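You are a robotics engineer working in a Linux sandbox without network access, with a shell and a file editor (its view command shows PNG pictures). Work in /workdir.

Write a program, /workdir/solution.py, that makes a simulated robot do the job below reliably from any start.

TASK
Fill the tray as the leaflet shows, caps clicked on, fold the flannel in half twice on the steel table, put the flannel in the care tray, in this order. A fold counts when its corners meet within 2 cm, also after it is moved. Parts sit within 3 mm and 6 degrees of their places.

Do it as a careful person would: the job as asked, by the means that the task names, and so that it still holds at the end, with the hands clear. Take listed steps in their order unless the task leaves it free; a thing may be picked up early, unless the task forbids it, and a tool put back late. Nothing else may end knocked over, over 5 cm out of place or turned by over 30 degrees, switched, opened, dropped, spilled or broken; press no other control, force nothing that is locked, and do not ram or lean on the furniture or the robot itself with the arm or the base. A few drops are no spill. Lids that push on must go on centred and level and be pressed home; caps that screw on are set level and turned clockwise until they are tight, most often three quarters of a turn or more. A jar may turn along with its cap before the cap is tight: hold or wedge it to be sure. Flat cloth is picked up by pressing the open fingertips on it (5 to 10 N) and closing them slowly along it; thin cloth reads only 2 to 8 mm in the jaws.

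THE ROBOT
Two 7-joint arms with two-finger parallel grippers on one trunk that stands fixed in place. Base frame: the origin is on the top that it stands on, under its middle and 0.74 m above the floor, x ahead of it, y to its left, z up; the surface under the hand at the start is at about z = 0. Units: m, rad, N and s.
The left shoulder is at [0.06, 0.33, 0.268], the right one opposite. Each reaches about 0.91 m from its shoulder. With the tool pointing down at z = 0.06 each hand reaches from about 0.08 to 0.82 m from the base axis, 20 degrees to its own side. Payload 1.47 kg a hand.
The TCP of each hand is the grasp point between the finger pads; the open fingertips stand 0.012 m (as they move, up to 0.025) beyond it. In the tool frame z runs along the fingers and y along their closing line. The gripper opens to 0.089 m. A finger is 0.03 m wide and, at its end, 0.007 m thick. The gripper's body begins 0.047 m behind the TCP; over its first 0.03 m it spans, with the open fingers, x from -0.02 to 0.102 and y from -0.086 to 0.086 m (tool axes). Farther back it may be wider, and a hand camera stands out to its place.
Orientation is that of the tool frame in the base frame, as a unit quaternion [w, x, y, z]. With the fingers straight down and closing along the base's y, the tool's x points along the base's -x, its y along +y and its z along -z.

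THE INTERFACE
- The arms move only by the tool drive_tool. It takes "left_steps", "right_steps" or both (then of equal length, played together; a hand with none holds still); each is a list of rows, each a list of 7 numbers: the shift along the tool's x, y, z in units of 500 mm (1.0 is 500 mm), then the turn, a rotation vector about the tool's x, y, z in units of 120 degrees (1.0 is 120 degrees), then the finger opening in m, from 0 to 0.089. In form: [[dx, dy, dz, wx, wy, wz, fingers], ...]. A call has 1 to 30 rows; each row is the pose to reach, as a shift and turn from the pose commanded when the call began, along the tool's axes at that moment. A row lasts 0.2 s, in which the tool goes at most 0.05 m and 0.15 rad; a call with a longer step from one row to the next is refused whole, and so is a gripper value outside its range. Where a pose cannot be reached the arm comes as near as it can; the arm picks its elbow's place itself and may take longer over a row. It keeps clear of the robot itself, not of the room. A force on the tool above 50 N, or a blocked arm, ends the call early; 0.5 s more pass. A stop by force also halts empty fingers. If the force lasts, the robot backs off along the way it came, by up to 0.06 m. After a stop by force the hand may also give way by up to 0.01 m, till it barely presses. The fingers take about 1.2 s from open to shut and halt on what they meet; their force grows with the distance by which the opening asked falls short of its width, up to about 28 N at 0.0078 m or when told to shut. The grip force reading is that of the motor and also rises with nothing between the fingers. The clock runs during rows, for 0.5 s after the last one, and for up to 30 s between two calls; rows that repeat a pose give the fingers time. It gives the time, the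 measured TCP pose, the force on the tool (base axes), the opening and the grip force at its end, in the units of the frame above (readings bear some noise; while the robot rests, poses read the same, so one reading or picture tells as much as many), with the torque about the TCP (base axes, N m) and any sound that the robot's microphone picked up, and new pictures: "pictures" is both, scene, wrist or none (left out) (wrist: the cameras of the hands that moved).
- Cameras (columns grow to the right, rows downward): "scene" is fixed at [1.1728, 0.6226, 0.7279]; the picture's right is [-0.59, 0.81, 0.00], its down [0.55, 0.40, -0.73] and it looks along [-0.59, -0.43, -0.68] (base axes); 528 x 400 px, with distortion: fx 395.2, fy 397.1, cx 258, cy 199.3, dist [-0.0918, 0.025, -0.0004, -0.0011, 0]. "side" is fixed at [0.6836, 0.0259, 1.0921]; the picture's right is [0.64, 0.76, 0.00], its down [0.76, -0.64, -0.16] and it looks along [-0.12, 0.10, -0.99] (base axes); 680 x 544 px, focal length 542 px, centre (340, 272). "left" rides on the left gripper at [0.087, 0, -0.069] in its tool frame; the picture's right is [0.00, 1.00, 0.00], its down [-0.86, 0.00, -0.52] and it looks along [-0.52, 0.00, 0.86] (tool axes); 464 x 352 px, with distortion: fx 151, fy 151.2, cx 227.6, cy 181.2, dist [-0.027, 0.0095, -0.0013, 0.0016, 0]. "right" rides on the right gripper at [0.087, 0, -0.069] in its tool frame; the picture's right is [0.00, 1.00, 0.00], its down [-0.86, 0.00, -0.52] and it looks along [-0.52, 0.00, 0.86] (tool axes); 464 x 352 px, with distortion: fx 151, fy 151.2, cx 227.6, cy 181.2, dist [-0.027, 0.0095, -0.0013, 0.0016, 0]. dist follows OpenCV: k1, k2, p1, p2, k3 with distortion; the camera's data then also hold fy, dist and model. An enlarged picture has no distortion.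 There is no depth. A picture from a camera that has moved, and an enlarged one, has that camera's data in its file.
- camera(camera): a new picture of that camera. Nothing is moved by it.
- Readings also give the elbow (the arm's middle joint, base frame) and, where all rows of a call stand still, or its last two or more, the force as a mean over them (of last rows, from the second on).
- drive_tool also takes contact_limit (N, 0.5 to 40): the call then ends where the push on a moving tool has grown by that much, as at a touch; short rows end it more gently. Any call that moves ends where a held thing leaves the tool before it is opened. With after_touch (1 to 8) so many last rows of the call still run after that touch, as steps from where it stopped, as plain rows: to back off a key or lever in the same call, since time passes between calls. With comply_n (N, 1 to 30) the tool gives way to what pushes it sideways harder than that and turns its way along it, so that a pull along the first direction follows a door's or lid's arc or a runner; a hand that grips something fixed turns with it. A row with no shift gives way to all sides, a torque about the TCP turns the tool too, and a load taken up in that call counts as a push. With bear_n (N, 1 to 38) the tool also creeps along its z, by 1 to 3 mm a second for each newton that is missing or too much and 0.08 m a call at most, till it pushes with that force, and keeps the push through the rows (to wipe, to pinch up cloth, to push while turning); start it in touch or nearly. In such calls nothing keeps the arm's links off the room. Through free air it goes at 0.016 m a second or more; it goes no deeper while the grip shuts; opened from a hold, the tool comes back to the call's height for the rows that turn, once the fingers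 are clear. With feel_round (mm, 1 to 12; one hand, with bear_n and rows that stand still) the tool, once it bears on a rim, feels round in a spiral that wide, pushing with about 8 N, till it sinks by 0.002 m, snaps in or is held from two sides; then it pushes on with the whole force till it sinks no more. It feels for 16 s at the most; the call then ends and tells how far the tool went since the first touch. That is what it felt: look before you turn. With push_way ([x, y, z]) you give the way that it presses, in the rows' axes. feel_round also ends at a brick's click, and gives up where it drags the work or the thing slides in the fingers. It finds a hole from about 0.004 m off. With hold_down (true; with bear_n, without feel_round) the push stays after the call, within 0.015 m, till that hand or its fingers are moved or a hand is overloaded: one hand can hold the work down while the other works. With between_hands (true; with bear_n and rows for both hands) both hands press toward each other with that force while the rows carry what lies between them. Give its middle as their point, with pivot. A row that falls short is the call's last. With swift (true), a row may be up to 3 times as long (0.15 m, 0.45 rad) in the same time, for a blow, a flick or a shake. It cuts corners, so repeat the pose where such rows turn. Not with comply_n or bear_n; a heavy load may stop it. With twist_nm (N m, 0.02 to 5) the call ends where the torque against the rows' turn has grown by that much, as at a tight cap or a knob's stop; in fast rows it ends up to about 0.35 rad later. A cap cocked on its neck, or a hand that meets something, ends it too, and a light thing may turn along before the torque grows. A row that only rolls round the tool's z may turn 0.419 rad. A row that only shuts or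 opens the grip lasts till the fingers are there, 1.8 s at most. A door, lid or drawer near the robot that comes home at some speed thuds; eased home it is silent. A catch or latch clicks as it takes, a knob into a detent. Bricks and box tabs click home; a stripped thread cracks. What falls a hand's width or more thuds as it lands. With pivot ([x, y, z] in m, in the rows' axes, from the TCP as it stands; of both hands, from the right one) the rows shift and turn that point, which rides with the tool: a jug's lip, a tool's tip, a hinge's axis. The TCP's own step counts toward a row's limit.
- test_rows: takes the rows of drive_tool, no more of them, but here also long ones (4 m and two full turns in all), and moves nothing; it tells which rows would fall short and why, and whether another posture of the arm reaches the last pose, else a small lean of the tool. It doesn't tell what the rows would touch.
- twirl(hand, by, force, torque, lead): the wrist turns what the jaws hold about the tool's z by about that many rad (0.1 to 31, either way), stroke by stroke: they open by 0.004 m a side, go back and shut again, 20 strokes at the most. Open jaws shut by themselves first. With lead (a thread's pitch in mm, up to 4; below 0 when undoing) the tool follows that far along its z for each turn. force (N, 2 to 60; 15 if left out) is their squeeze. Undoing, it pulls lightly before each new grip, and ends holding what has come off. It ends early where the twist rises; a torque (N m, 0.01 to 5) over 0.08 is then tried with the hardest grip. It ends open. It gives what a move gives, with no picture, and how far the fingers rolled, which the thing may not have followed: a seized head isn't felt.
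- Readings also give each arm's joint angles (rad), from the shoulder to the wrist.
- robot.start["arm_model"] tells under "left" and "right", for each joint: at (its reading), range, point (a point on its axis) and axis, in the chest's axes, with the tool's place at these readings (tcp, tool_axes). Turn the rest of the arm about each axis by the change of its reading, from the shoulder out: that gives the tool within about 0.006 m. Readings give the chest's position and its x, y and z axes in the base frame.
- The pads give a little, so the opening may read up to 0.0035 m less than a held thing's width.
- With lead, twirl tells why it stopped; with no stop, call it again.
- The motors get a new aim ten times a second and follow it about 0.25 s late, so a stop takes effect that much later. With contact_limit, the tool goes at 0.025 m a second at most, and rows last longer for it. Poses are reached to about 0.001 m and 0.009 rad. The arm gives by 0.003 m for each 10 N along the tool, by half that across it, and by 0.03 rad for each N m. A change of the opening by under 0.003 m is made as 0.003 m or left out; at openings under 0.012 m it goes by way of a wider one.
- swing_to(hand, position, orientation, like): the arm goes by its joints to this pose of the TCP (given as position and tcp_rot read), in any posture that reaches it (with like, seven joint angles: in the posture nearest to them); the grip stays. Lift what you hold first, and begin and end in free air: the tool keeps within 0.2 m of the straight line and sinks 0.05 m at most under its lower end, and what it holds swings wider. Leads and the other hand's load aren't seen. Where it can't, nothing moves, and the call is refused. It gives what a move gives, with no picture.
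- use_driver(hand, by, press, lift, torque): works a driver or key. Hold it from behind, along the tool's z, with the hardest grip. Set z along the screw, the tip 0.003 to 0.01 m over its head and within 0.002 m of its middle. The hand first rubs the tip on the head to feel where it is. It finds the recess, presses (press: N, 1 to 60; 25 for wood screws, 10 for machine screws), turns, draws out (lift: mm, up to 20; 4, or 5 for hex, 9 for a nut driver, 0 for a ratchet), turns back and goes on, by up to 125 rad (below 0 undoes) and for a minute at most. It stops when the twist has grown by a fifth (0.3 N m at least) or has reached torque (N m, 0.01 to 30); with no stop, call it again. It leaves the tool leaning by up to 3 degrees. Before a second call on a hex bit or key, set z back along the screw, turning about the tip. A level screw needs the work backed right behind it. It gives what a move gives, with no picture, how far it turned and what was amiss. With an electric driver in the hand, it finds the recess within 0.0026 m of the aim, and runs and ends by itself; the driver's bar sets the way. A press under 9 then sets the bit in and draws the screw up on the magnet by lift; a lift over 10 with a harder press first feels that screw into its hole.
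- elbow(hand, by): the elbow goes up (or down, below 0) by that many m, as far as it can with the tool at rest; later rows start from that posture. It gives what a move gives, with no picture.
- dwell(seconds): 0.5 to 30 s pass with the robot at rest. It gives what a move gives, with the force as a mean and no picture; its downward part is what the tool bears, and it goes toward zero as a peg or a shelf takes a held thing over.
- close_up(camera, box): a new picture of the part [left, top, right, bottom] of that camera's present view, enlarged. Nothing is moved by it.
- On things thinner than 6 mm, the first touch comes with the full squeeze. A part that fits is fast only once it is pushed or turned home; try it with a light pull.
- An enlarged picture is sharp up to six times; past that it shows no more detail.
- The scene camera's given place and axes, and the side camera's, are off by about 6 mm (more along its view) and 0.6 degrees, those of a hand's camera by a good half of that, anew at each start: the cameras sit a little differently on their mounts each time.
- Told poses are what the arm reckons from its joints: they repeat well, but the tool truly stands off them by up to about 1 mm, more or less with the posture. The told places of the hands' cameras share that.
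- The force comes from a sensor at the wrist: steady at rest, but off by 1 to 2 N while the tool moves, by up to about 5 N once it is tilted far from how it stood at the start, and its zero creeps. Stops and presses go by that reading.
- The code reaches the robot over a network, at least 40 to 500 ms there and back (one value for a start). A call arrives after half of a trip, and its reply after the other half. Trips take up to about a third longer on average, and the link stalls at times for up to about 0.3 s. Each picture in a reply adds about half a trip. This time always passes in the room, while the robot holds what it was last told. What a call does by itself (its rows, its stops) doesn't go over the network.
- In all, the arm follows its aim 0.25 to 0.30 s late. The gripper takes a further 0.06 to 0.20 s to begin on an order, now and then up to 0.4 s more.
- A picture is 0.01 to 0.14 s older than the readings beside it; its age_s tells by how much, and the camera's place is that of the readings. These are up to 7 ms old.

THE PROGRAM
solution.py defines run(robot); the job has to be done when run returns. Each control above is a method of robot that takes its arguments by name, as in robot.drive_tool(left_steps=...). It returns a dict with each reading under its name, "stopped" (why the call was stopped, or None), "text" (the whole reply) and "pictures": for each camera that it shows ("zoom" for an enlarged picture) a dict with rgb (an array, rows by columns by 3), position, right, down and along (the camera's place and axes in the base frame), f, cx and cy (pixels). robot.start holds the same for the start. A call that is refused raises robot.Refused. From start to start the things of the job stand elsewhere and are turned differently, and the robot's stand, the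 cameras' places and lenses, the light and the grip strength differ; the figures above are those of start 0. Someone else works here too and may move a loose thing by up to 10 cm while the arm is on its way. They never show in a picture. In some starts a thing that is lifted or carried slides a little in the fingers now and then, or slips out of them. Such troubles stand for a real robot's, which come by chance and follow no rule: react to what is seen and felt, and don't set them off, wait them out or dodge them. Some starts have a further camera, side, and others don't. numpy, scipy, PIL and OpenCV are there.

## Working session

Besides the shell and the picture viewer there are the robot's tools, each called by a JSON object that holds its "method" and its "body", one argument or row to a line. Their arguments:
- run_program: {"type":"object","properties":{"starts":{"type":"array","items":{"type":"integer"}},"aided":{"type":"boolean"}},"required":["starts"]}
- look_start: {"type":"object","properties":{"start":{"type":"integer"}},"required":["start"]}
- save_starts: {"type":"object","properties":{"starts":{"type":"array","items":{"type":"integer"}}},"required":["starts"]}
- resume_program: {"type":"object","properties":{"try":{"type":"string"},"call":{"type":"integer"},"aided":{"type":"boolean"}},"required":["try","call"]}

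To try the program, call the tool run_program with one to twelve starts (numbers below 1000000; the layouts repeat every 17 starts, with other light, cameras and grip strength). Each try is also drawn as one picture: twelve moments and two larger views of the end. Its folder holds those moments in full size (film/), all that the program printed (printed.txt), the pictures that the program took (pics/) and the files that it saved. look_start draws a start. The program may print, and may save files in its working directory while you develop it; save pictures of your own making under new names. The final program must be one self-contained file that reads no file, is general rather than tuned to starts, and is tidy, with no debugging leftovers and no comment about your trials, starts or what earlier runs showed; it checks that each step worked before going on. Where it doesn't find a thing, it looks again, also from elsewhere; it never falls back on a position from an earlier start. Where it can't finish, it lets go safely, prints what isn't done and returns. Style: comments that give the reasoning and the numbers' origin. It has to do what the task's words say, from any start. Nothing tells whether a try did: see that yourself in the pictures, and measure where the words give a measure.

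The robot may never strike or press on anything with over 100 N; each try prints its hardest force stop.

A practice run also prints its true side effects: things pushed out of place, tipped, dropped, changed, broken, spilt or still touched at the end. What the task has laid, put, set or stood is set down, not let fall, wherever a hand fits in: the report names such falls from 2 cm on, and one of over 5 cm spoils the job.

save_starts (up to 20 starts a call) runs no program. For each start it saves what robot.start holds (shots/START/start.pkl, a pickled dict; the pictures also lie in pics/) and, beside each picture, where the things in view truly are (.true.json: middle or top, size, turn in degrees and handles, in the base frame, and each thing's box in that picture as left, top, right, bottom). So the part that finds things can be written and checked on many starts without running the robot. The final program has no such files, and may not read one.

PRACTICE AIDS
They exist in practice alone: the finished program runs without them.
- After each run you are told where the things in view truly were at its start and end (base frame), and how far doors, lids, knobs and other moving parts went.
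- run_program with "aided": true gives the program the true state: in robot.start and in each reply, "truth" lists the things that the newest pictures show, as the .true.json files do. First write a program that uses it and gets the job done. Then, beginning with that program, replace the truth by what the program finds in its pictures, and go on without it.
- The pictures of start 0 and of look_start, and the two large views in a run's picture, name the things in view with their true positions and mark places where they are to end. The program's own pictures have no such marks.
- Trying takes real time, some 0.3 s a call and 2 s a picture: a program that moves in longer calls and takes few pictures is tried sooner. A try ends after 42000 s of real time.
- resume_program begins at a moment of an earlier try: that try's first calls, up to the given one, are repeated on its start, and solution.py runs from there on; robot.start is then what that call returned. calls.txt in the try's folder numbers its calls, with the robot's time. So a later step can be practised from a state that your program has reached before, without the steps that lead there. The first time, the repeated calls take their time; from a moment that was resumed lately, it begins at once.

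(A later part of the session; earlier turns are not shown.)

```bash
cd /workdir; cat w/src/a_head.py w/src/b_arms.py w/src/c_view.py
```

```text
"""Fill the care tray, cap the bottles, fold the flannel twice and lay it in the tray.

The leaflet shows each bottle in the socket that is ringed in its colour, and then
each cap on the bottle of its colour.  The left hand does that work and its camera
does the looking; the right hand joins in for the flannel.

A pose is [x, y, z, yaw, pitch, roll, opening].  Yaw is the heading of the hand's
camera side, and a positive pitch leans the fingers toward that side.  In a pose
that is asked for, KEEP leaves a value as it is.  Units are m, rad and N.
"""
from dataclasses import dataclass, field, replace
from functools import cached_property

import cv2
import numpy as np
from scipy.ndimage import gaussian_filter, label, maximum_filter
from scipy.optimize import least_squares
from scipy.spatial import cKDTree
from scipy.spatial.distance import cdist
from scipy.spatial.transform import Rotation

rad = np.radians
KEEP = np.nan
UP = np.array([0.0, 0.0, 1.0])
FLAT = np.eye(3)[:2]
SQUARE = np.array([[-1.0, -1], [1, -1], [1, 1], [-1, 1]])

# The robot, from its description.
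HANDS = ("left", "right")
SHOULDER = {"left": np.array([0.06, 0.33, 0.268]), "right": np.array([0.06, -0.33, 0.268])}
CAMERA_AT = np.array([0.087, 0.0, -0.069])
CAMERA_AXES = np.array([[0, 1, 0], [-0.8557, 0, -0.5174], [-0.5174, 0, 0.8557]])
WIDE = 0.089

# The tray, measured in its own frame: x runs along the row of sockets.
TRAY_HALF = np.array([0.125, 0.1375])
DECK_Z = 0.035  # with the rings on it
FLOOR_Z = 0.004
SEAT_Z = 0.012  # the bottom of a socket
ROW_Y = -0.109
BAY_Y = 0.0275
BAY_HALF = np.array([0.12, 0.105])
SOCKET_X = {"orange": -0.0940, "blue": -0.0483, "white": -0.0005, "yellow": 0.0513, "red": 0.0970}
RING_EDGES = (0.0008, 0.0041)  # a ring's inner and outer edge, beyond its bottle's radius

# The parts, measured in close pictures: a bottle's radius, height, neck radius and
# shoulder height, and its cap's radius and height.
SIZES = {
    "orange": (0.015, 0.084, 0.009, 0.066, 0.015, 0.026),
    "blue": (0.013, 0.072, 0.007, 0.056, 0.013, 0.024),
    "white": (0.019, 0.052, 0.016, 0.044, 0.020, 0.016),
    "yellow": (0.017, 0.066, 0.013, 0.056, 0.017, 0.018),
    "red": (0.011, 0.076, 0.008, 0.064, 0.012, 0.020),
}

# Hue (middle, half width, in degrees) and least saturation of each colour.
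HUES = {
    "red": (2, 12, 0.35),
    "orange": (24, 10, 0.40),
    "yellow": (50, 15, 0.40),
    "green": (115, 40, 0.14),
    "blue": (222, 16, 0.38),
}


class Trouble(Exception):
    """A step did not work."""


class Refusal(Trouble):
    """The robot would not take a call, and nothing moved."""


def unit(vector):
    return vector / np.maximum(np.linalg.norm(vector, axis=-1, keepdims=True), 1e-12)


def way(angle):
    return np.stack([np.cos(angle), np.sin(angle)], -1)


def heading(vector):
    return np.arctan2(vector[1], vector[0])


def across(vector):
    """The vector turned a quarter to the left."""
    return np.stack([-vector[..., 1], vector[..., 0]], -1)


def nearest_turn(angle, near, period=2 * np.pi):
    """The angle, plus the multiple of period that brings it closest to near."""
    return near + (angle - near + period / 2) % period - period / 2


def at_height(points, z):
    points = np.asarray(points, float)[..., :2]
    return np.concatenate([points, np.broadcast_to(z, points.shape[:-1])[..., None]], -1)


def grid(*axes):
    return np.stack(np.meshgrid(*axes, indexing="ij"), -1).reshape(-1, len(axes))


def span(reach, step):
    count = int(round(reach / step))
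    return np.arange(-count, count + 1) * step


def largest_patch(mask, size):
    """The largest patch of a mask, without what is thinner than this many cells."""
    patches, _ = label(cv2.morphologyEx(mask.astype(np.uint8), cv2.MORPH_OPEN, np.ones((size, size), np.uint8)))
    return patches == 1 + np.bincount(patches.ravel(), minlength=2)[1:].argmax()


def best(options):
    """Of (score, thing) pairs, the pair with the highest score."""
    return max(options, key=lambda option: option[0])


def tool_axes(yaw, pitch=0.0, roll=0.0):
    down = Rotation.from_euler("z", yaw).as_matrix() * [1, -1, -1]
    return down @ Rotation.from_euler("YX", [pitch, roll]).as_matrix()


def azimuth(hand, point):
    return heading(np.asarray(point)[:2] - SHOULDER[hand][:2])


def tip_length(opening):
    """How far the fingertips stand beyond the TCP; they swing forward as they shut."""
    return np.interp(opening, [0, 0.03, 0.05, 0.07, WIDE], [0.025, 0.0248, 0.0227, 0.0185, 0.012])


# ---------------------------------------------------------------- moving


class Arms:
    """The robot's controls, with poses in the base frame and the newest readings."""

    def __init__(self, robot):
        self.robot = robot
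        self.now = dict(robot.start)
        self.heard = []
        self.opening = {hand: min(WIDE, robot.start[hand + "_width"]) for hand in HANDS}

    def call(self, control, **arguments):
        try:
            reply = getattr(self.robot, control)(**arguments)
        except self.robot.Refused as refusal:
            raise Refusal(refusal) from None
        self.now.update(reply)
        self.heard += reply.get("heard", "").replace(",", " ").split()
        return reply

    def position(self, hand):
        return np.array(self.now[hand + "_position"], float)

    def axes(self, hand):
        return Rotation.from_quat(np.roll(self.now[hand + "_tcp_rot"], -1)).as_matrix()

    def joints(self, hand):
        return np.array(self.now[hand + "_joint angles"], float)

    def width(self, hand):
        return self.now[hand + "_width"]

    def pose(self, hand):
        """The present pose, with the yaw unwound as the last joint has it."""
        axes, position = self.axes(hand), self.position(hand)
        wound = azimuth(hand, position) + self.joints(hand)[6] * (1 if hand == "left" else -1)
        yaw = nearest_turn(np.arctan2(axes[0, 1], -axes[1, 1]), wound)
        pitch, roll, _ = Rotation.from_matrix(tool_axes(yaw).T @ axes).as_euler("YXZ")
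        return np.array([*position, yaw, pitch, roll, self.opening[hand]])

    def rows(self, paths, step):
        """Each hand's list of poses, cut into rows along straight lines and in step."""
        rows = {hand: [self.pose(hand)] for hand in paths}
        for goals in zip(*paths.values()):
            legs = [np.nan_to_num(np.array(goal, float) - rows[hand][-1]) for hand, goal in zip(paths, goals)]
            need = max(max(np.linalg.norm(leg[:3]) / step, np.abs(leg[3:6]).sum() / 0.14) for leg in legs)
            count = max(1, int(np.ceil(need)))
            for hand, leg in zip(paths, legs):
                rows[hand] += list(rows[hand][-1] + np.outer(np.arange(1, count + 1) / count, leg))
        return {hand: np.array(poses[1:]) for hand, poses in rows.items()}

    def move(self, paths, step=0.045, **options):
        """Take each hand through its poses.  Only a contact_limit may end that early."""
        rows = self.rows(paths, step)
        while True:
            # A call has 30 rows at most, and its turn must stay under half a circle.
            count = min(30, *(np.sum(np.cumprod(np.abs(poses[:, 3] - self.pose(hand)[3]) < 2.7))
                              for hand, poses in rows.items()))
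            steps = {hand + "_steps": self.steps(hand, poses[:count]) for hand, poses in rows.items()}
            aims = {hand: poses[count - 1] for hand, poses in rows.items()}
            reply = self.call("drive_tool", **steps, **options)
            for hand, poses in rows.items():
                self.opening[hand] = aims[hand][6]
                rows[hand] = poses[count:]
            if reply["stopped"] and "contact_limit" not in options:
                raise Trouble(reply["stopped"])
            if "out of reach" in reply["text"] and not self.arrived(aims):
                raise Trouble("the arm does not get there")
            if reply["stopped"] or not len(rows[hand]):
                return reply

    def arrived(self, aims):
        return all(np.linalg.norm(self.position(hand) - pose[:3]) < 0.004
                   and np.trace(self.axes(hand).T @ tool_axes(*pose[3:6])) > 1 + 2 * np.cos(0.04) for hand, pose in aims.items())

    def steps(self, hand, poses):
        """Poses as the rows of drive_tool: shifts in 0.5 m and turns in 120 degrees."""
        position, axes = self.position(hand), self.axes(hand)
        return [np.r_[(pose[:3] - position) @ axes / 0.5,
                      Rotation.from_matrix(axes.T @ tool_axes(*pose[3:6])).as_rotvec() / rad(120),
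                      np.clip(pose[6], 0, WIDE)].tolist() for pose in poses]

    def to(self, hand, xy=(KEEP, KEEP), z=KEEP, yaw=KEEP, pitch=KEEP, roll=KEEP, opening=KEEP, **options):
        return self.move({hand: [[*xy[:2], z, yaw, pitch, roll, opening]]}, **options)

    def fingers(self, hands, opening):
        for hand in hands:
            self.opening[hand] = opening
        return self.call("drive_tool", **{hand + "_steps": [[0, 0, 0, 0, 0, 0, opening]] for hand in hands})

    def links(self, hand, joints):
        """The TCP, the tool's axes and each joint's point and axis, by the robot's arm model."""
        model = self.robot.start["arm_model"][hand]
        turn, shift = np.eye(3), np.array(self.robot.start["chest position"], float)
        points, axes = np.array(model["point"]), unit(np.array(model["axis"]))
        for i, angle in enumerate(joints - model["at"]):
            own = turn @ cv2.Rodrigues(axes[i] * angle)[0]
            shift = shift + (turn - own) @ points[i]
            turn = own
            points[i], axes[i] = turn @ points[i] + shift, turn @ axes[i]
        return turn @ model["tcp"] + shift, turn @ np.array(model["tool_axes"]).T, points, axes

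    def solve(self, hand, joints, pose, free=slice(None), rounds=2):
        """The joint angles for a pose, by the least change of the free joints."""
        joints = np.array(joints)
        for _ in range(rounds):
            position, turned, points, axes = self.links(hand, joints)
            miss = np.r_[pose[:3] - position, cv2.Rodrigues(tool_axes(*pose[3:6]) @ turned.T)[0].ravel()]
            rates = np.c_[np.cross(axes, position - points), axes][free].T
            change = rates.T @ np.linalg.solve(rates @ rates.T + 1e-4 * np.eye(6), miss)
            joints[free] += change / max(1.0, np.abs(change).max() / 0.4)
        return joints

    def foresee(self, hand, joints, path):
        """The joint angles along a path: the robot, too, changes its joints as little as it can."""
        course = [joints]
        for pose in self.rows({hand: path}, 0.045)[hand]:
            course.append(self.solve(hand, course[-1], pose))
        return course

    def twisted(self, hand, pose, twist):
        """Joint angles for a pose, elbow up, with the upper arm twisted by this much."""
        toward, side = azimuth(hand, pose), 1 if hand == "left" else -1
        joints = np.array([-side * toward, 0.3, 0, 1.8, 0, 1.0, side * (pose[3] - toward)])
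        for share in (0, 0.5, 1):
            joints[2] = share * twist
            joints = self.solve(hand, joints, pose, [0, 1, 3, 4, 5, 6], 8)
        return joints

    def swing(self, hand, joints):
        """Change to this posture with the tool where it is; tells whether the robot did."""
        try:
            reply = self.call("swing_to", hand=hand, position=self.now[hand + "_position"],
                              orientation=self.now[hand + "_tcp_rot"], like=joints.tolist())
        except Refusal:
            return False
        if reply["stopped"]:
            raise Trouble(reply["stopped"])
        return True


# ---------------------------------------------------------------- pictures


class View:
    """A hand camera's picture with its geometry.

    tool is the TCP, the tool's axes and the opening when it was taken; mount is the
    shift and the turn (tool axes) by which the camera truly sits off its told place.
    """

    def __init__(self, picture, tool, mount):
        self.picture, self.tool = picture, tool
        self.rgb = np.asarray(picture["rgb"], np.float32)
        self.size = np.array(self.rgb.shape[1::-1])
        self.focal = np.array([picture["f"], picture.get("fy", picture["f"])])
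        self.centre = np.array([picture["cx"], picture["cy"]])
        self.gradients = {}
        self.set_mount(mount)

    def set_mount(self, mount):
        axes = self.tool[1]
        turn = Rotation.from_rotvec(axes @ mount[3:]).as_matrix()
        self.eye = self.picture["position"] + axes @ mount[:3]
        self.frame = turn @ np.array([self.picture[name] for name in ("right", "down", "along")]).T

    def project(self, points):
        seen = (points - self.eye) @ self.frame
        flat = seen[..., :2] / np.maximum(seen[..., 2:], 1e-3)
        if self.picture.get("dist") is not None:
            k1, k2, p1, p2, _ = self.picture["dist"]
            square = np.sum(flat ** 2, -1, keepdims=True)
            flat = flat * (1 + k1 * square + k2 * square ** 2 + 2 * (flat @ [p2, p1])[..., None]) + square * [p2, p1]
        return flat * self.focal + self.centre

    def pixel(self, point):
        """The size of one pixel at this point."""
        return max((point - self.eye) @ self.frame[:, 2], 0.03) / self.focal[0]

    def sample(self, image, points):
        """The image's values where these points show, and zero outside it."""
        where = self.project(points).astype(np.float32)
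        rows = where.reshape(-1, where.shape[-2], 2)
        parts = [cv2.remap(image, rows[i:i + 30000], None, cv2.INTER_LINEAR) for i in range(0, len(rows), 30000)]
        return np.concatenate(parts).reshape(where.shape[:-1] + image.shape[2:])

    def shows(self, points):
        """Which points are in the picture and not behind the gripper."""
        where = self.project(points)
        position, axes, opening = self.tool
        eye, rays = (self.eye - position) @ axes, (points - self.eye) @ axes
        # The gripper's body cuts off the view 65 degrees from the fingers' way.
        free = np.all((where > 2) & (where < self.size - 3), -1) & (rays[..., 2] > -0.47 * rays[..., 0])
        for side in (-0.016, 0.0, 0.016):
            share = (side - eye[0]) / np.minimum(rays[..., 0], -1e-6)
            out = np.abs(eye[1] + share * rays[..., 1]) - opening / 2
            back = tip_length(opening) + 0.002 - eye[2] - share * rays[..., 2]
            free &= (share > 1) | (back < 0) | (out < -0.0015) | (out > 0.012 + 0.7 * back)
        return free

    @cached_property
    def hsv(self):
        return cv2.split(cv2.cvtColor(cv2.GaussianBlur(self.rgb, (0, 0), 0.7) / 255, cv2.COLOR_RGB2HSV))

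    @cached_property
    def colours(self):
        """For each colour, how well each pixel fits it, from 0 to 1."""
        hue, saturation, value = self.hsv
        lit = np.clip((value - 0.05) / 0.05, 0, 1)
        maps = {}
        for name, (middle, half, least) in HUES.items():
            off = np.abs((hue - middle + 180) % 360 - 180)
            maps[name] = np.clip((half - off) / 4 + 0.5, 0, 1) * np.clip((saturation / least - 1) * 3 + 0.5, 0, 1) * lit
        # Warm light tints white, and the steel is a darker white.
        maps["white"] = np.clip((0.4 - saturation) / 0.1, 0, 1) * value
        return maps

    @cached_property
    def tones(self):
        """Two mixes of the colours' logarithms: how teal a pixel is, and how much greener than blue."""
        red, green, blue = cv2.split(np.log(cv2.GaussianBlur(self.rgb, (0, 0), 0.7) + 8))
        # This one is the same all over the steel, in warm light and in cool shade.
        teal = green - 0.65 * red - 0.35 * blue
        return teal - np.median(np.append(teal[np.abs(teal) < 0.12], 0)), green - blue

    def cloth(self, tray_tone):
        """How well each pixel fits the flannel, from 0 to 1."""
        # The flannel is 0.45 teal and its sheen 0.12.  The tray is 0.22 teal, but 0.21 greener than the flannel.
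        teal, greener = self.tones[0], self.tones[1] - tray_tone
        return np.clip(teal / 0.2, 0, 1) * (greener < np.interp(teal, [0.27, 0.4], [-0.11, 0])) * (greener > -0.5)

    def edges(self, blur):
        """The colour gradient's outer product (xx, xy, yy); roots even out light and shade."""
        if blur not in self.gradients:
            soft = cv2.GaussianBlur(np.sqrt(self.rgb / 255), (0, 0), blur)
            dx, dy = (cv2.Sobel(soft, cv2.CV_32F, *order, scale=blur / 3.2) for order in ((1, 0), (0, 1)))
            self.gradients[blur] = np.dstack([(a * b).sum(2) for a, b in ((dx, dx), (dx, dy), (dy, dy))])
        return self.gradients[blur]

    def match(self, outline, moves=0.0, leeway=0.0):
        """How well each point of an outline (points, tangents), so moved, lies on an edge: 0 to 1."""
        points, tangents = outline
        x, y = unit(self.project(points + 1e-3 * tangents) - self.project(points)).astype(np.float32).T
        # The outlines themselves are true to about 0.5 mm.
        edges = self.edges(max(1, round(0.7 * max(leeway, 0.0005) / self.pixel(points.mean(0)))))
        xx, xy, yy = np.moveaxis(self.sample(edges, points + moves), -1, 0)
        along = np.maximum(x * x * xx + 2 * x * y * xy + y * y * yy, 0)
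        over = np.sqrt(np.maximum(xx + yy - along, 0))
        # An edge of 0.15 counts half, so one bright edge cannot outweigh many faint ones.
        return np.maximum(over - np.sqrt(along), 0) / (over + 0.15)


def circle(centre, radius, axis=UP):
    """Points 2 mm apart on a circle, and its tangents there."""
    first = unit(np.cross(axis, [0.6, 0.8, 0] if abs(axis[2]) > 0.5 else UP))
    angles = np.linspace(0, 2 * np.pi, int(np.pi * radius / 0.001) + 1)[1:]
    spokes = way(angles) @ np.array([first, np.cross(axis, first)])
    return centre + radius * spokes, np.cross(axis, spokes)


def line(start, end, step=0.002):
    """Points along a line, and its direction at each."""
    points = np.linspace(start, end, int(np.linalg.norm(end - start) / step) + 2)[1:-1]
    return points, unit(end - start) + 0 * points


def polygon(corners, step):
    return joined([line(a, b, step) for a, b in zip(corners, np.roll(corners, -1, 0))])


def joined(outlines):
    return tuple(np.concatenate(arrays) for arrays in zip(*outlines))


def hidden(points, eye, screens):
    """Which points have one of the screens (things that can tell what they hold) before them."""
    rays = points[:, None] + unit(eye - points)[:, None] * np.geomspace(0.001, 0.12, 30)[:, None]
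    return np.any([np.zeros(len(points), bool), *(screen.holds(rays).any(1) for screen in screens)], 0)


def sight(view, outline, screens=()):
    """A view with the part of an outline that it shows."""
    seen = view.shows(outline[0])
    seen[seen] = ~hidden(outline[0][seen], view.eye, screens)
    return view, (outline[0][seen], outline[1][seen])


def fit(sights, reach, shifts=FLAT, turns=(), pivot=0.0, lever=1.0, finest=0.0):
    """Lay outlines on the edges in their views, from coarse to fine.

    They move together along the shifts and round the turns (axes through the pivot), by
    about reach; a turn counts as the way it makes at the lever.  Gives the shift, the
    turn as a rotation vector, and the match of every point.
    """
    sights = [(view, outline) for view, outline in sights if len(outline[0])]
    if not sights:
        return np.zeros(3), np.zeros(3), np.zeros(1)
    fields = [np.array([shift + 0 * points for shift in shifts]
                       + [np.cross(axis, points - pivot) / lever for axis in turns]) for _, (points, _) in sights]
    pixel = min(view.pixel(points.mean(0)) for view, (points, _) in sights)
    best = np.zeros(len(shifts) + len(turns))
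    step = max(reach / {2: 12, 3: 6}.get(len(best), 2), min(pixel, reach / 2), finest)
    while True:
        trials = best + grid(*[span(reach, step)] * len(best))
        matches = np.hstack([view.match(outline, np.tensordot(trials, field, 1), step)
                             for (view, outline), field in zip(sights, fields)])
        index = matches.sum(1).argmax()
        best = trials[index]
        if step <= max(0.3 * pixel, finest):
            turn = best[len(shifts):] @ np.reshape(turns, (-1, 3)) / lever
            return best[:len(shifts)] @ np.array(shifts), turn, matches[index]
        reach, step = step, step / 2


class Eyes:
    """The left hand's camera."""

    def __init__(self, arms):
        self.arms = arms
        self.mount = np.zeros(6)

    def view(self, picture):
        arms = self.arms
        return View(picture, (arms.position("left"), arms.axes("left"), arms.width("left")), self.mount)

    def whole(self):
        return self.view(self.arms.call("camera", camera="left")["pictures"]["left"])

    def enlarged(self, box):
        box = np.round(box).astype(int).tolist()
        return self.view(self.arms.call("close_up", camera="left", box=box)["pictures"]["zoom"])

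    def expected(self):
        """The geometry of a picture taken now, without taking one."""
        position, axes = self.arms.position("left"), self.arms.axes("left")
        right, down, along = CAMERA_AXES @ axes.T
        return self.view(dict(self.arms.robot.start["pictures"]["left"], position=position + axes @ CAMERA_AT,
                              right=right, down=down, along=along))

    def close(self, points, margin):
        """An enlarged picture that holds these points, with a margin round them."""
        view, points = self.expected(), np.atleast_2d(points)
        where = view.project(np.concatenate([points + margin * side for side in np.r_[view.frame.T, -view.frame.T]]))
        low, high = np.clip(where.min(0), 0, view.size), np.clip(where.max(0), 0, view.size)
        # More than six times shows no more detail.
        half = np.clip(np.max((high - low) / view.size), 1 / 6, 1) * view.size / 2
        middle = np.clip((low + high) / 2, half, view.size - half)
        return self.enlarged(np.r_[middle - half, middle + half])
```

```bash
cd /workdir; cat w/src/d_things.py w/src/d_tscene.py
```

```text
# ---------------------------------------------------------------- the things on the table


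@dataclass(frozen=True, eq=False)
class Part:
    """A bottle or a cap.  base is the middle of the end that is meant to be down."""
    colour: str
    kind: str
    base: np.ndarray = field(default_factory=lambda: np.zeros(3))
    axis: np.ndarray = field(default_factory=lambda: UP)

    def __str__(self):
        return f"{self.colour} {self.kind}"

    @property
    def radius(self):
        return SIZES[self.colour][0 if self.kind == "bottle" else 4]

    @property
    def height(self):
        return SIZES[self.colour][1 if self.kind == "bottle" else 5]

    @property
    def top(self):
        return self.base + self.height * self.axis

    @property
    def middle(self):
        return self.base + self.height / 2 * self.axis

    @property
    def upright(self):
        return self.axis[2] > np.cos(rad(20))

    @cached_property
    def rims(self):
        """Radius and height of each circle that shows as an edge, from the base up."""
        r, high, (neck, shoulder) = self.radius, self.height, SIZES[self.colour][2:4]
        if self.kind == "cap":
            return np.array([(neck + 0.0006, 0), (r, 0.0014), (r - 0.0002, high - 0.0002)])
        band = [] if self.colour == "white" else [(r, shoulder - 0.0266), (r, shoulder - 0.0066)]
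        return np.array([(r, 0.001), *band, (r, shoulder - 0.0008), (neck, shoulder - 0.0003),
                         (neck, high - 0.0014), (neck - 0.0012, high - 0.0002)])

    def own(self, points):
        """How far the points lie out from its axis, and up along it."""
        along = (points - self.base) @ self.axis
        return np.linalg.norm(points - self.base - along[..., None] * self.axis, axis=-1), along

    def holds(self, points):
        out, along = self.own(points)
        return out < np.interp(along + 0.0002, self.rims[:, 1], self.rims[:, 0], 0, 0) - 0.0003

    def distance(self, points):
        out, along = self.own(points)
        return np.maximum(out - self.radius, np.abs(along - self.height / 2) - self.height / 2)

    def overlaps(self, other):
        core = np.linspace(self.base, self.top, 7)[1:-1]
        return other.distance(core).min() < 0.004

    def sight(self, view, screens=()):
        """Its rims and side lines that show in a view, past itself and the screens."""
        lines = [circle(self.base + z * self.axis, r, self.axis) for r, z in self.rims]
        toward = np.cross(self.axis, np.cross(view.eye - self.base, self.axis))
        for (r, low), (upper, high) in zip(self.rims, self.rims[1:]):
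            grazing = r / max(np.linalg.norm(toward), 1e-6)
            if abs(r - upper) < 0.0005 and grazing < 1:
                for side in (-1, 1):
                    spoke = grazing * unit(toward) + side * np.sqrt(1 - grazing ** 2) * np.cross(self.axis, unit(toward))
                    lines.append(line(*(self.base + r * spoke + z * self.axis for z in (low, high))))
        return sight(view, joined(lines), [self, *screens])

    def moved(self, shift, turn=np.zeros(3)):
        axis = Rotation.from_rotvec(turn).apply(self.axis)
        return replace(self, base=self.middle + shift - self.height / 2 * axis, axis=axis)

    def flipped(self):
        return replace(self, base=self.top, axis=-self.axis)

    def fitted(self, views, reach, screens=(), shifts=FLAT, turns=(), finest=0.0):
        """The match of every outline point, and itself as laid on the edges in these views."""
        shift, turn, match = fit([self.sight(view, screens) for view in views], reach, shifts, turns,
                                 self.middle, max(self.height / 2, 0.02), finest)
        return match, self.moved(shift, turn)

    def slid(self, view, reach, screens, axes):
        """The mean match, and itself as it is seen to have slid and tipped between pads with these axes."""
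        options = []
        for tilt in span(rad(24), rad(4)):
            _, guess = self.moved(0, tilt * axes[:, 1]).fitted([view], reach, screens, axes.T[::2])
            match, guess = guess.fitted([view], 0.001, screens, axes.T)
            # One view tells tilt and depth poorly, so a big change has to match clearly better.
            trust = 1 - 0.3 * abs(tilt) - np.linalg.norm(guess.middle - self.middle) / 0.1
            options.append((trust * match.mean(), match.mean(), guess))
        return best(options)[1:]

    def tint(self, views, screens=()):
        """How much of what should show in its colour does."""
        r, (neck, shoulder) = self.radius, SIZES[self.colour][2:4]
        bands = ([(r, 0.008), (r, 0.02), ((r + neck) / 2, shoulder)] if self.kind == "bottle"
                 else [(r, self.height / 2), (0.6 * r, self.height)])
        skin = joined([circle(self.base + z * self.axis, radius, self.axis) for radius, z in bands])
        shown = [sight(view, skin, [self, *screens])[1][0] for view in views]
        values = [view.sample(view.colours[self.colour], points) for view, points in zip(views, shown) if len(points)]
        return np.concatenate(values).mean() if values else 0.0


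@dataclass
class Frame:
    """A place on the table with a heading."""
    xy: np.ndarray
    yaw: float

    def to_base(self, points):
        points = np.array(points, float)
        points[..., :2] = self.xy + points[..., :1] * way(self.yaw) + points[..., 1:2] * across(way(self.yaw))
        return points

    def to_own(self, points):
        points = np.array(points, float)
        points[..., :2] = (points[..., :2] - self.xy) @ np.array([way(self.yaw), across(way(self.yaw))]).T
        return points

    def fitted(self, sights, reach, lever, finest=0.0):
        """The mean match, and itself as shifted and turned till the outlines lie on the edges."""
        shift, turn, match = fit(sights, reach, FLAT, [UP], at_height(self.xy, 0), lever, finest)
        return match.mean(), replace(self, xy=self.xy + shift[:2], yaw=self.yaw + turn[2])


class Tray(Frame):
    def socket(self, colour, z=DECK_Z):
        return self.to_base([SOCKET_X[colour], ROW_Y, z])

    def ring(self, colour):
        return joined([circle(self.socket(colour), SIZES[colour][0] + edge) for edge in RING_EDGES])

    def outline(self):
        rims = [polygon(self.to_base(at_height(corners, DECK_Z)), 0.008)
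                for corners in (SQUARE * TRAY_HALF, SQUARE * BAY_HALF + [0, BAY_Y])]
        return joined(rims + [tuple(array[::3] for array in self.ring(colour)) for colour in SOCKET_X])

    def distance(self, points):
        """The gap to its walls, or four times the gap to what is level, which may come closer."""
        own = self.to_own(points)
        outside = np.maximum(np.max(np.abs(own[..., :2]) - TRAY_HALF, -1), 4 * (own[..., 2] - DECK_Z))
        in_bay = np.minimum(np.min(BAY_HALF - np.abs(own[..., :2] - [0, BAY_Y]), -1), 4 * (own[..., 2] - FLOOR_Z))
        return np.maximum(outside, in_bay)

    def holds(self, points):
        return self.distance(points) < -0.0003


class Leaflet(Frame):
    """An A3 board that leans back on a prop; its frame is at the middle of its foot."""
    HALF, LENGTH = 0.21, 0.297
    SLOPE = unit(np.array([0, 0.134, 0.265]))

    def face(self, x, up):
        return self.to_base(np.multiply.outer(x, [1, 0, 0]) + np.multiply.outer(up, self.SLOPE))

    def outline(self, step):
        return polygon(self.face(SQUARE[:, 0] * self.HALF, (SQUARE[:, 1] > 0) * self.LENGTH), step)

    def distance(self, points):
        own = self.to_own(points)
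        nearest = self.face(np.clip(own[..., 0], -self.HALF, self.HALF), np.clip(own @ self.SLOPE, 0, self.LENGTH))
        return np.linalg.norm(points - nearest, axis=-1)


def hand_points(opening):
    """Points on the underside of the gripper and its camera, in the tool frame."""
    tip, inner = tip_length(opening), opening / 2
    # A finger is 0.007 thick at its end and thickens in two steps toward its knuckle.
    finger = np.concatenate([grid(span(0.016, 0.008), np.linspace(inner, inner + thick, 3), [z])
                             for z, thick in ((tip, 0.008), (tip - 0.012, 0.016), (tip - 0.04, 0.03))])
    return np.concatenate([finger, finger * [1, -1, 1],
                           grid(span(0.02, 0.02), span(0.086, 0.0143), [-0.047]),
                           grid(np.linspace(0.06, 0.105, 4), span(0.025, 0.0125), [-0.047]),
                           grid(np.linspace(-0.045, 0.06, 6), span(0.075, 0.025), [-0.077, -0.15]),
                           grid(span(0.045, 0.045), span(0.045, 0.045), [-0.11, -0.19, -0.23, -0.27])])


def reachable(hand, position, axes):
    """Whether the arm has this pose with both its elbow and its wrist well bent."""
    # The wrist bends 0.247 behind the TCP and 0.076 aside; the links to it are 0.298 and 0.351 long.
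    wrist = position - 0.247 * axes[:, 2] - SHOULDER[hand]
    wrist -= 0.076 * unit(wrist - (wrist @ axes[:, 2]) * axes[:, 2])
    length = np.linalg.norm(wrist)
    if not 0.135 < length < 0.625:
        return False
    # The forearm's axis lies 0.22 rad steeper than its link.
    slope = np.arcsin(wrist[2] / length) - np.arccos((length ** 2 + 0.351 ** 2 - 0.298 ** 2) / (0.702 * length)) - 0.22
    forearm = np.append(np.cos(slope) * unit(wrist[:2]), np.sin(slope))
    return forearm @ axes[:, 2] < np.cos(0.35)


# ---------------------------------------------------------------- finding the things

CELL = 0.004
AREA = np.stack(np.meshgrid(np.arange(-0.1, 1.1, CELL), np.arange(-0.45, 0.9, CELL), indexing="ij"), -1)


def overhead(views, image, points):
    """For each point, the mean of an image (a function of the view) over the views that show it."""
    shown = np.array([view.shows(points) for view in views])
    values = np.array([view.sample(image(view), points) for view in views])
    return (values * shown).sum(0) / np.maximum(shown.sum(0), 1)


def contrast(view, image, more, less, limit):
    """By how much the image is higher at some points than at their partners, counted up to a limit."""
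    rise = np.clip(view.sample(image, more) - view.sample(image, less), -limit, limit)
    return np.mean(rise * view.shows(more) * view.shows(less), -1)


class Scene:
    """What is known of the things on the table."""

    def __init__(self):
        self.table = self.tray = self.leaflet = self.cloth = None
        self.tray_tone = None  # the tray's colour in this light, which sets it off from the flannel
        self.loose = {}  # by name, the parts that were found and are still to be placed
        self.placed = []  # the parts in the tray

    def seat(self, part):
        """The part as it is to stand in the tray."""
        shoulder = SIZES[part.colour][3] if part.kind == "cap" else 0
        return replace(part, base=self.tray.socket(part.colour, SEAT_Z + shoulder), axis=UP)

    def others(self, *parts):
        everything = [*self.loose.values(), *map(self.seat, self.placed)]
        return [other for other in everything if str(other) not in map(str, parts)]

    def off_cloth(self, points):
        return self.cloth.query(points[..., :2], distance_upper_bound=0.1)[0] - CELL

    def room(self, points, others, mind_cloth=True):
        """The least gap between these points and the things; level tops may come four times as close."""
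        gaps = [4 * points[:, 2], self.tray.distance(points), self.leaflet.distance(points) - 0.02]
        gaps += [other.distance(points) for other in others]
        if mind_cloth:
            gaps.append(np.maximum(self.off_cloth(points), points[:, 2] - 0.06))
        return np.min(gaps)

    def ground(self, xy):
        """The height of what a thing would lie on here."""
        low, high = self.tray.distance(np.array([[*xy, 0.0], [*xy, 0.02]]))
        return DECK_Z if high < 0 else FLOOR_Z if low < 0 else 0.0

    def find_table(self, views):
        """The table's free edge, about 45 degrees to the robot's right; the floor is yellower than the steel."""
        options = []
        warmths = [np.log((view.rgb[..., 0] + 3) / (view.rgb[..., 2] + 3)) for view in views]
        for yaw in rad(45) + span(rad(15), rad(0.5)):
            edges = np.outer(span(0.2, 0.002) - 0.4, across(way(yaw)))
            inner, outer = (Frame(np.zeros(2), yaw).to_base(grid(np.arange(0, 0.9, 0.01), [side], [0]))
                            + at_height(edges, 0)[:, None] for side in (0.006, -0.006))
            scores = sum(contrast(view, warmth, outer, inner, 0.2) for view, warmth in zip(views, warmths))
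            options.append((scores.max(), Frame(edges[scores.argmax()], yaw)))
        self.table = best(options)[1]

    def find_leaflet(self, views):
        """The leaflet is brighter than what lies round it, all along its outline."""
        places = grid(np.arange(0.1, 0.7, 0.015), np.arange(0.1, 0.8, 0.015), [0])
        options = []
        for yaw in self.table.yaw + span(rad(45), rad(3)):
            points, tangents = Leaflet(np.zeros(2), yaw).outline(0.04)
            inward = np.cross(np.cross(tangents[0], tangents[-1]), -tangents)
            inner, outer = (points + places[:, None] + depth * inward for depth in (0.011, -0.014))
            scores = sum(contrast(view, np.log(view.hsv[2] + 0.02), inner, outer, 0.4) for view in views)
            options.append((scores.max(), Leaflet(places[scores.argmax(), :2], yaw)))
        board = best(options)[1]
        match, self.leaflet = board.fitted([sight(view, board.outline(0.01)) for view in views], 0.02, 0.2)
        return match > 0.3

    def find_tray(self, views):
        """The tray is a green square with no green round it; its outline tells which way it faces."""
        green = overhead(views, lambda view: view.colours["green"], at_height(AREA, DECK_Z / 2)).astype(np.float32)
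        cells = grid(span(0.22, CELL), span(0.22, CELL))
        options = []
        for yaw in rad(np.arange(0, 90, 3)):
            out = np.abs(Frame(np.zeros(2), yaw).to_own(cells)).max(1).reshape(int(len(cells) ** 0.5), -1)
            scores = cv2.filter2D(green, -1, np.select([out < 0.128, out < 0.155], [1.0, -1.5]))
            options.append((scores.max(), Tray(AREA.reshape(-1, 2)[scores.argmax()], yaw)))
        square = best(options)[1]
        trays = [replace(square, yaw=square.yaw + rad(turn)) for turn in (0, 90, 180, 270)]
        match, tray = best(tray.fitted([sight(view, tray.outline()) for view in views], 0.03, 0.15) for tray in trays)
        if match > 0.27:
            self.tray = tray
        return match > 0.27

    def find_cloth(self, views):
        if self.tray_tone is None:
            floor = self.tray.to_base(grid(span(0.08, 0.01), span(0.08, 0.01), [FLOOR_Z]))
            self.tray_tone = np.median(overhead(views, lambda view: view.tones[1], floor))
        teal = largest_patch(overhead(views, lambda view: view.cloth(self.tray_tone), at_height(AREA, 0.02)) > 0.4, 5)
        self.cloth = cKDTree(AREA[teal])

    def spots(self, part, views):
        """The likeliest places for a part: blobs of its colour on the table, clear of the leaflet."""
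        colour = overhead(views, lambda view: view.colours[part.colour], at_height(AREA, min(part.height / 2, 0.02)))
        blobs = gaussian_filter(colour, 0.008 / CELL) - gaussian_filter(colour, 0.025 / CELL)
        x, y = np.moveaxis(self.leaflet.to_own(AREA), -1, 0)
        free = ((np.abs(x) > Leaflet.HALF) | (y < 0)) & (np.abs(self.table.to_own(AREA)[..., 1] - 0.36) < 0.36)
        free &= np.abs(np.linalg.norm(AREA - SHOULDER["left"][:2], axis=-1) - 0.55) < 0.37
        peaks = free & (blobs == maximum_filter(blobs, 5)) & (blobs > 0.01)
        return AREA[peaks][np.argsort(-blobs[peaks])[:16 if part.colour == "white" else 5]]

    def guesses(self, part, views, axes):
        """(sureness, part) for each way that it might stand or lie at its likely places."""
        options = []
        for xy in self.spots(part, views):
            # Only what has fallen can be in the tray without having been placed.
            if len(axes) == 1 and self.ground(xy):
                continue
            for axis in axes:
                middle = at_height(xy, self.ground(xy) + (part.height / 2 if axis[2] else part.radius))
                guess = replace(part, axis=axis, base=middle - part.height / 2 * axis)
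                match, guess = guess.fitted(views, 0.018, finest=0.002)
                # A few outline points match by chance, so 40 misses are counted in.
                sureness = match.sum() / (len(match) + 40)
                options.append((sureness * min(1.0, guess.tint(views) / 0.45) if sureness > 0.1 else 0.0, guess))
        return options

    def assign(self, options, least, shunned):
        """Take the surest guesses first, for the parts not yet found, where nothing else is."""
        for sureness, guess in sorted(options, key=lambda option: -option[0]):
            taken = self.others() + [wrong for wrong in shunned if str(wrong) == str(guess)]
            if sureness > least and str(guess) not in self.loose and not any(map(guess.overlaps, taken)):
                self.loose[str(guess)] = guess
```

```bash
cd /workdir; cat w/src/e_pilot.py w/src/e_scout.py w/src/g_shape.py w/src/z_run.py
```

```text
# ---------------------------------------------------------------- getting about

TRAVEL_Z = 0.145  # the fingertips clear the tallest capped bottle by 2 cm
SWING_Z = 0.21  # a change of posture may dip the tool by 5 cm
# Where each hand is out of the other's way, and the right one out of the pictures.
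ASIDE = {"left": np.array([0.58, 0.32, 0.33, rad(-30), 0, 0, WIDE]), "right": np.array([0.3, -0.56, 0.3, rad(20), 0, 0, 0.06])}
TWISTS = (-0.8, -0.4, 0.0, 0.4, 0.8)
# Balls (x, y, z, radius) that fill out the mast between the arms, and a hand in its tool frame.
MAST = np.r_[[[0, 0, 0.03, 0.05], [0, 0, 0.07, 0.045]], np.linspace([-0.01, 0, 0.11, 0.025], [-0.13, 0, 0.6, 0.025], 15)]
HAND_BALLS = np.concatenate([grid([0], [-0.04, 0.04], [0], [0.025]), grid([0], [-0.05, 0, 0.05], [-0.07, -0.12], [0.038]),
                             grid([0.075], [0], [-0.075], [0.035]), grid([0], [0], [-0.17, -0.22], [0.048])])


class Pilot:
    """Takes a hand from place to place over the things, and minds its elbow.

    The upper arm's twist creeps with every trip of the hand.  Left alone, the
    elbow would end up in the leaflet or down on the table.
    """

    def __init__(self, arms, scene):
        self.arms, self.scene = arms, scene

    def strain(self, hand, course):
        """How awkward a run of joint angles is: 0 is easy, 1 is worth a change of posture."""
        course = np.array(course)
        strain = 4 * max(0, np.abs(course[:, 2]).max() - 0.9) + 4 * max(0, np.abs(course[:, 6]).max() - 2.85)
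        strain += 4 * max(0, np.abs(course[:, 4]).max() - 1.3)
        gap = 0.03
        for joints in course[::2]:
            _, _, points, axes = self.arms.links(hand, joints)
            upper = np.outer([0, 0.2, 0.4, 0.7, 1], points[2] - SHOULDER[hand]) + SHOULDER[hand]
            # The links are 0.047 in radius; the first third of the upper arm runs 0.062 aside.
            body = np.concatenate([upper, upper[:3] - 0.062 * axes[1], np.linspace(points[3], points[4], 4)])
            gap = min(gap, body[:, 2].min() - 0.16)
            if self.scene.leaflet:
                gap = min(gap, self.scene.leaflet.distance(body).min() - 0.047)
        return strain + (0.03 - gap) / 0.005

    def ease(self, hand, path):
        """Take the posture, here in free air, in which the path ahead is easiest."""
        arms = self.arms
        now = self.strain(hand, arms.foresee(hand, arms.joints(hand), path))
        if now < 1:
            return
        postures = [arms.twisted(hand, arms.pose(hand), twist) for twist in TWISTS]
        strains = [self.strain(hand, arms.foresee(hand, joints, path)) + 0.2 * abs(joints[2]) for joints in postures]
        for index in np.argsort(strains):
            if strains[index] > now - 0.6:
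                return
            if arms.position(hand)[2] < SWING_Z - 0.01:
                arms.to(hand, z=SWING_Z)
            if arms.swing(hand, arms.twisted(hand, arms.pose(hand), TWISTS[index])):
                return

    def balls(self, hand, pose):
        """Middles and radii of balls that fill out the hand, the wrist, the forearm and the shoulder at a pose."""
        _, _, points, _ = self.arms.links(hand, self.arms.twisted(hand, pose, 0.0))
        middles = np.concatenate([pose[:3] + HAND_BALLS[:, :3] @ tool_axes(*pose[3:6]).T,
                                  np.linspace(points[3], points[4], 6), points[5:],
                                  at_height([SHOULDER[hand]] * 4, [0.04, 0.12, 0.2, 0.28])])
        return np.c_[middles, np.r_[HAND_BALLS[:, 3], [0.05] * 8, [0.07] * 4]]

    def apart(self, poses):
        """The least gap between the two arms, and from them to the mast, at a pose for each hand."""
        left, right = (self.balls(hand, np.array(poses[hand])) for hand in HANDS)
        return min((cdist(some[:, :3], others[:, :3]) - some[:, 3:] - others[:, 3]).min()
                   for some, others in ((left, right), (left, MAST), (right, MAST)))

    def route(self, hand, pose, over):
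        """Up to a height, across and down to the pose."""
        start, goal = self.arms.pose(hand), np.array(pose, float)
        start[2] = max(start[2], over, goal[2])
        goal[2] = max(over, goal[2])
        path = [start]
        # Turned round with a steep pitch, the wrist would go through straight.
        if max(abs(start[4]), abs(goal[4])) > rad(35):
            path += [np.r_[start[:4], 0, start[5:]], np.r_[goal[:4], 0, goal[5:]]]
        # Close by its shoulder the arm would fold up, so the way bends round that.
        middle = (start[:2] + goal[:2]) / 2 - SHOULDER[hand][:2]
        if np.linalg.norm(middle) < 0.22:
            path.insert(len(path) // 2 + 1, np.r_[SHOULDER[hand][:2] + 0.25 * unit(middle), (start + goal)[2:4] / 2, 0, 0, KEEP])
        return path + [goal, pose]

    def travel(self, hand, pose, over=TRAVEL_Z, then=(), step=0.045):
        """Go to a pose over the things; then is the path that is meant to follow."""
        self.ease(hand, self.route(hand, pose, over) + list(then))
        self.arms.move({hand: self.route(hand, pose, over)}, step)

# ---------------------------------------------------------------- looking about

PARTS = [Part(colour, kind) for kind in ("bottle", "cap") for colour in SOCKET_X]
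FALLEN = [-UP, *at_height(way(rad(np.arange(0, 360, 20))), 0)]
SURVEY_Z = 0.357  # over the leaflet's top
# Where the camera goes for a survey (degrees and distance from the shoulder): first, and if that fails.
STATIONS = (((-50, 0.55), (-15, 0.55), (20, 0.55)), ((25, 0.4), (5, 0.7), (-20, 0.38), (-60, 0.38)))
TILES = (0, 0, 0.625, 0.625), (0.375, 0, 1, 0.625)  # the part of a picture that the gripper leaves free


def evidence(match):
    """Outline points that match speak for a pose, and those that don't against it."""
    return np.sum(match - 0.2)


class Scout:
    """Carries the left hand's camera about and keeps the scene up to date."""

    def __init__(self, arms, eyes, scene, pilot):
        self.arms, self.eyes, self.scene, self.pilot = arms, eyes, scene, pilot
        self.shunned = []  # guesses that a close look has refuted
        self.options = []

    def station(self, xy, z, pitch=rad(18), opening=KEEP):
        """A pose at a height with the camera over a place, or as near as the arm gets."""
        yaw, shoulder = azimuth("left", xy), SHOULDER["left"][:2]
        for distance in np.arange(max(np.linalg.norm(xy - shoulder), 0.3), 0.2, -0.02):
            axes = tool_axes(yaw, pitch)
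            position = at_height(shoulder + distance * way(yaw) - (axes @ CAMERA_AT)[:2], z)
            if reachable("left", position, axes):
                break
        return np.array([*position, yaw, pitch, 0, opening])

    def survey(self, stations):
        views = []
        for turn, distance in stations:
            self.pilot.travel("left", self.station(SHOULDER["left"][:2] + distance * way(rad(turn)), SURVEY_Z))
            whole = self.eyes.whole()
            views += [whole, *(self.eyes.enlarged(np.tile(whole.size, 2) * tile) for tile in TILES)]
        return views

    def take_stock(self):
        """Find everything for the first time."""
        scene, views = self.scene, []
        for stations in STATIONS:
            views += self.survey(stations)
            scene.find_table(views[::3])
            if scene.find_leaflet(views[::3]) and scene.find_tray(views):
                break
        else:
            raise Trouble("the leaflet or the tray is not to be seen")
        self.calibrate()
        for view in views:
            view.set_mount(self.eyes.mount)
        self.sort_out(views)

    def calibrate(self):
        """Find how the camera sits on its mount: seen from all sides, the rings must stay where they are."""
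        tray, seen = self.scene.tray, []
        middle = tray.socket("white")
        for z, turn in ((0.24, -90), (0.24, 30), (0.24, 150), (0.145, 90), (0.145, -30), (0.145, -150)):
            self.pilot.travel("left", [*middle[:2], z, azimuth("left", middle) + rad(turn), 0, 0, WIDE])
            view = self.eyes.close([tray.socket(colour) for colour in SOCKET_X], 0.03)
            _, rough = tray.fitted([sight(view, tray.outline())], 0.015, 0.15)
            for colour in SOCKET_X:
                shift, _, match = fit([sight(view, rough.ring(colour))], 0.003)
                if match.sum() > 0.35 * len(rough.ring(colour)[0]):
                    seen.append((view, colour, view.project(rough.socket(colour) + shift)))
        if len(seen) < 15:
            raise Trouble("the tray's rings are not to be seen")

        def misses(guess):
            # The mount is off by about 3.5 mm and 0.35 degrees; a ring is found within 0.3 mm.
            rows = [guess[:3] / 0.0035, guess[3:6] / 0.006]
            for view, colour, where in seen:
                view.set_mount(guess[:6])
                rows.append((view.project(Tray(guess[6:8], guess[8]).socket(colour)) - where) * view.pixel(middle) / 0.0003)
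            return np.concatenate(rows)

        found = least_squares(misses, np.r_[np.zeros(6), tray.xy, tray.yaw], loss="soft_l1", x_scale=0.001).x
        self.eyes.mount, self.scene.tray = found[:6], Tray(found[6:8], found[8])

    def sort_out(self, views):
        """Find the flannel and the loose parts; what doesn't clearly stand may have fallen over."""
        scene = self.scene
        scene.find_cloth(views)
        scene.loose, self.shunned = {}, []
        wanted = [part for part in PARTS if str(part) not in map(str, scene.placed)]
        self.options = [option for part in wanted for option in scene.guesses(part, views, [UP])]
        scene.assign(self.options, 0.3, [])
        self.options += [option for part in wanted if str(part) not in scene.loose
                         for option in scene.guesses(part, views, [UP, *FALLEN])]
        scene.assign(self.options, 0.12, [])

    def find_tray(self):
        for stations in STATIONS:
            views = self.survey(stations)
            if self.scene.find_tray(views):
                return views
        raise Trouble("the tray is not to be seen")

    def follow_tray(self, view, screens=()):
        """Keep up with the tray, which creeps when it is pressed; tells whether it is still about there."""
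        scene = self.scene
        screens = [*scene.others(), *screens]
        for reach in (0.007, 0.015):
            sights = [scene.seat(part).sight(view, [scene.tray, *screens]) for part in scene.placed]
            match, tray = scene.tray.fitted([sight(view, scene.tray.outline(), screens), *sights], reach, 0.2)
            if match > 0.3:
                scene.tray = tray
                return True
            view = self.eyes.close(at_height(scene.tray.xy, DECK_Z), 0.18)
        return False

    def recognise(self, guesses, views, reach, shifts=FLAT, turns=()):
        """A part as these close views show it near one of the guesses, or None."""
        screens = [self.scene.tray, *self.scene.others(*guesses)]
        options = []
        for guess in guesses:
            _, guess = guess.fitted(views, reach, screens, shifts, turns)
            match, guess = guess.fitted(views, 0.002, screens, shifts, turns)
            options.append((evidence(match), match.mean(), guess))
        _, match, guess = best(options)
        return guess if match > 0.27 and guess.tint(views, screens) > 0.3 else None

    def inspect(self, part):
        """Look at a guess from three sides, and find how the part stands or lies there."""
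        views = []
        for turn in (-120, 0, 120):
            xy = part.middle[:2] + 0.09 * way(azimuth("left", part.middle) + rad(turn))
            pose = self.station(xy, TRAVEL_Z + 0.01)
            if self.scene.room(pose[:3] + hand_points(WIDE) @ tool_axes(*pose[3:6]).T, [], False) > 0:
                self.pilot.travel("left", pose)
                views.append(self.eyes.close(part.middle, 0.07))
        if not views:
            return None
        fits = [replace(part, axis=axis, base=part.middle - part.height / 2 * axis).fitted(
            views, 0.024, [self.scene.tray], np.eye(3), finest=0.0015) for axis in (UP, *FALLEN)]
        guess = best((evidence(match), guess) for match, guess in fits)[1]
        tilts = np.linalg.svd(guess.axis[None])[2][1:]
        found = self.recognise([guess, guess.flipped()], views, 0.006, np.eye(3), tilts)
        return found if found and found.middle[2] > min(found.radius, found.height / 2) - 0.005 else None

    def search(self, part):
        """Make sure of a part whose place is in doubt, trying one guess after the other."""
        scene = self.scene
        for stations in (None, *STATIONS[::-1]):
            if stations:
                self.sort_out(self.survey(stations))
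            for _ in range(3):
                if str(part) not in scene.loose:
                    break
                found = self.inspect(scene.loose[str(part)])
                if found:
                    scene.loose[str(part)] = found
                    return
                self.shunned.append(scene.loose.pop(str(part)))
                scene.assign(self.options, 0.12, self.shunned)
        raise Trouble("it is not to be seen")


# ---------------------------------------------------------------- the flannel's shape

SIDE = 0.3  # of the spread flannel's outline, as measured
STRIDE = 0.002
# By the number of folds: the outline's length and width, the least and most that a side may be over that,
# and how blunt a corner may be.  Corners that miss each other by 2 cm make a side 1 cm longer.
NEAT = {0: ((SIDE, SIDE), -0.012, 0.015, 0.009),
        1: ((SIDE, 0.148), -0.012, 0.016, 0.012),
        2: ((0.148, 0.148), -0.012, 0.02, 0.016)}


class Shape:
    """The flannel's outline on a level plane, as points that run round it to the left."""

    def __init__(self, view, image, xy, z):
        steps = span(0.3, 0.001)
        cells = at_height(xy + grid(steps, steps).reshape(len(steps), -1, 2), z)
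        shown = view.shows(cells)
        patch = largest_patch((view.sample(image, cells) > 0.5) & shown, 3)
        if patch.sum() < 1000:
            raise Trouble("the flannel is not to be seen")
        self.whole = not (maximum_filter(patch, 7) & ~shown).any()
        contour = cv2.findContours(patch.astype(np.uint8), cv2.RETR_EXTERNAL, cv2.CHAIN_APPROX_NONE)[0][0]
        self.area = cv2.contourArea(contour) * 1e-6
        points = gaussian_filter(cells[contour[:, 0, 1], contour[:, 0, 0], :2], (1.5, 0), mode="wrap")
        lengths = np.cumsum(np.linalg.norm(points - np.roll(points, 1, 0), axis=1))
        self.points = np.transpose([np.interp(np.arange(0, lengths[-1], STRIDE), lengths, values, period=lengths[-1])
                                    for values in points.T])
        self.middle = (self.points.min(0) + self.points.max(0)) / 2

    def chords(self, reach):
        """From each point, the ways to the points this far back and ahead along the outline."""
        return [unit(np.roll(self.points, side * round(reach / STRIDE), 0) - self.points) for side in (1, -1)]

    def bend(self, reach):
        """How far the outline turns left at each point, taken over this reach."""
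        back, ahead = self.chords(reach)
        return nearest_turn(heading(ahead.T) - heading(-back.T), 0)

    def inward(self, index):
        """The way that halves the corner at a point."""
        back, ahead = self.chords(0.03)
        return heading(across(ahead[index] - back[index]))

    @cached_property
    def tips(self):
        """By its point's number, how much each tip looks like a true corner (1) and not like a fold's end."""
        bends = [self.bend(reach) for reach in (0.012, 0.025, 0.05)]
        likeness = np.mean([np.minimum(bend / rad(full), 1) for bend, full in zip(bends, (70, 80, 90))], 0)
        peaks = (bends[1] == maximum_filter(bends[1], 25, mode="wrap")) & (bends[1] > rad(35))
        return {index: likeness[index] for index in np.flatnonzero(peaks)}

    def run(self, first, second):
        """The numbers of the points from one to another."""
        return np.arange(first, first + (second - first) % len(self.points)) % len(self.points)

    def edge_likeness(self, first, second):
        """The outline from one corner to the next is as long as the flannel's side and has no notch: 0 at best."""
        run = self.run(first, second)
        notch = max(0, -self.bend(0.025)[run].min() - rad(15))
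        return -abs(len(run) * STRIDE - SIDE) / 0.3 - 0.2 * notch

    def corners(self, yaw):
        """Where its four sides meet, round to the left from the hind right corner as seen along this heading."""
        turn = nearest_turn(rad(cv2.minAreaRect(self.points.astype(np.float32))[2]), yaw, np.pi / 2)
        ends = np.argmax(self.points @ Frame(np.zeros(2), turn).to_base(SQUARE).T, 0)
        lines = []
        for first, second in zip(ends, np.roll(ends, -1)):
            side = self.points[np.append(self.run(first, second), [second] * 2)]
            dx, dy, x, y = cv2.fitLine(side.astype(np.float32), cv2.DIST_L1, 0, 1e-4, 1e-3).ravel()
            lines.append([-dy, dx, dy * x - dx * y])
        meets = np.cross(np.roll(lines, 1, 0), lines)
        return meets[:, :2] / np.where(meets[:, 2:] == 0, 1e-9, meets[:, 2:])

    def sides(self, yaw):
        corners = self.corners(yaw)
        return np.linalg.norm(np.roll(corners, -1, 0) - corners, axis=1)

    def is_folded(self, folds, yaw):
        """Whether it is the rectangle that so many neat folds make, the first of them along this heading."""
        size, least, most, blunt = NEAT[folds]
        excess = self.sides(yaw) - np.tile(size, 2)
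        # A dog-ear shows as an outline that falls short of a corner.
        return least < excess.min() and excess.max() < most and cdist(self.corners(yaw), self.points).min(1).max() < blunt


# ---------------------------------------------------------------- the job


def run(robot):
    arms, scene = Arms(robot), Scene()
    eyes, pilot = Eyes(arms), Pilot(arms, scene)
    scout = Scout(arms, eyes, scene, pilot)
    filler, folder = (worker(arms, eyes, scene, pilot, scout) for worker in (Filler, Folder))
    try:
        arms.move({"left": [[KEEP, KEEP, SURVEY_Z + 0.02, KEEP, KEEP, KEEP, WIDE]],
                   "right": [[KEEP, KEEP, ASIDE["right"][2], KEEP, KEEP, KEEP, KEEP]]})
        arms.move({"right": [ASIDE["right"]]})
        scout.take_stock()
        filler.fill()
        folder.fold_and_stow()
    except (Trouble, robot.Refused) as trouble:
        print(f"Stopped: {trouble}")
```

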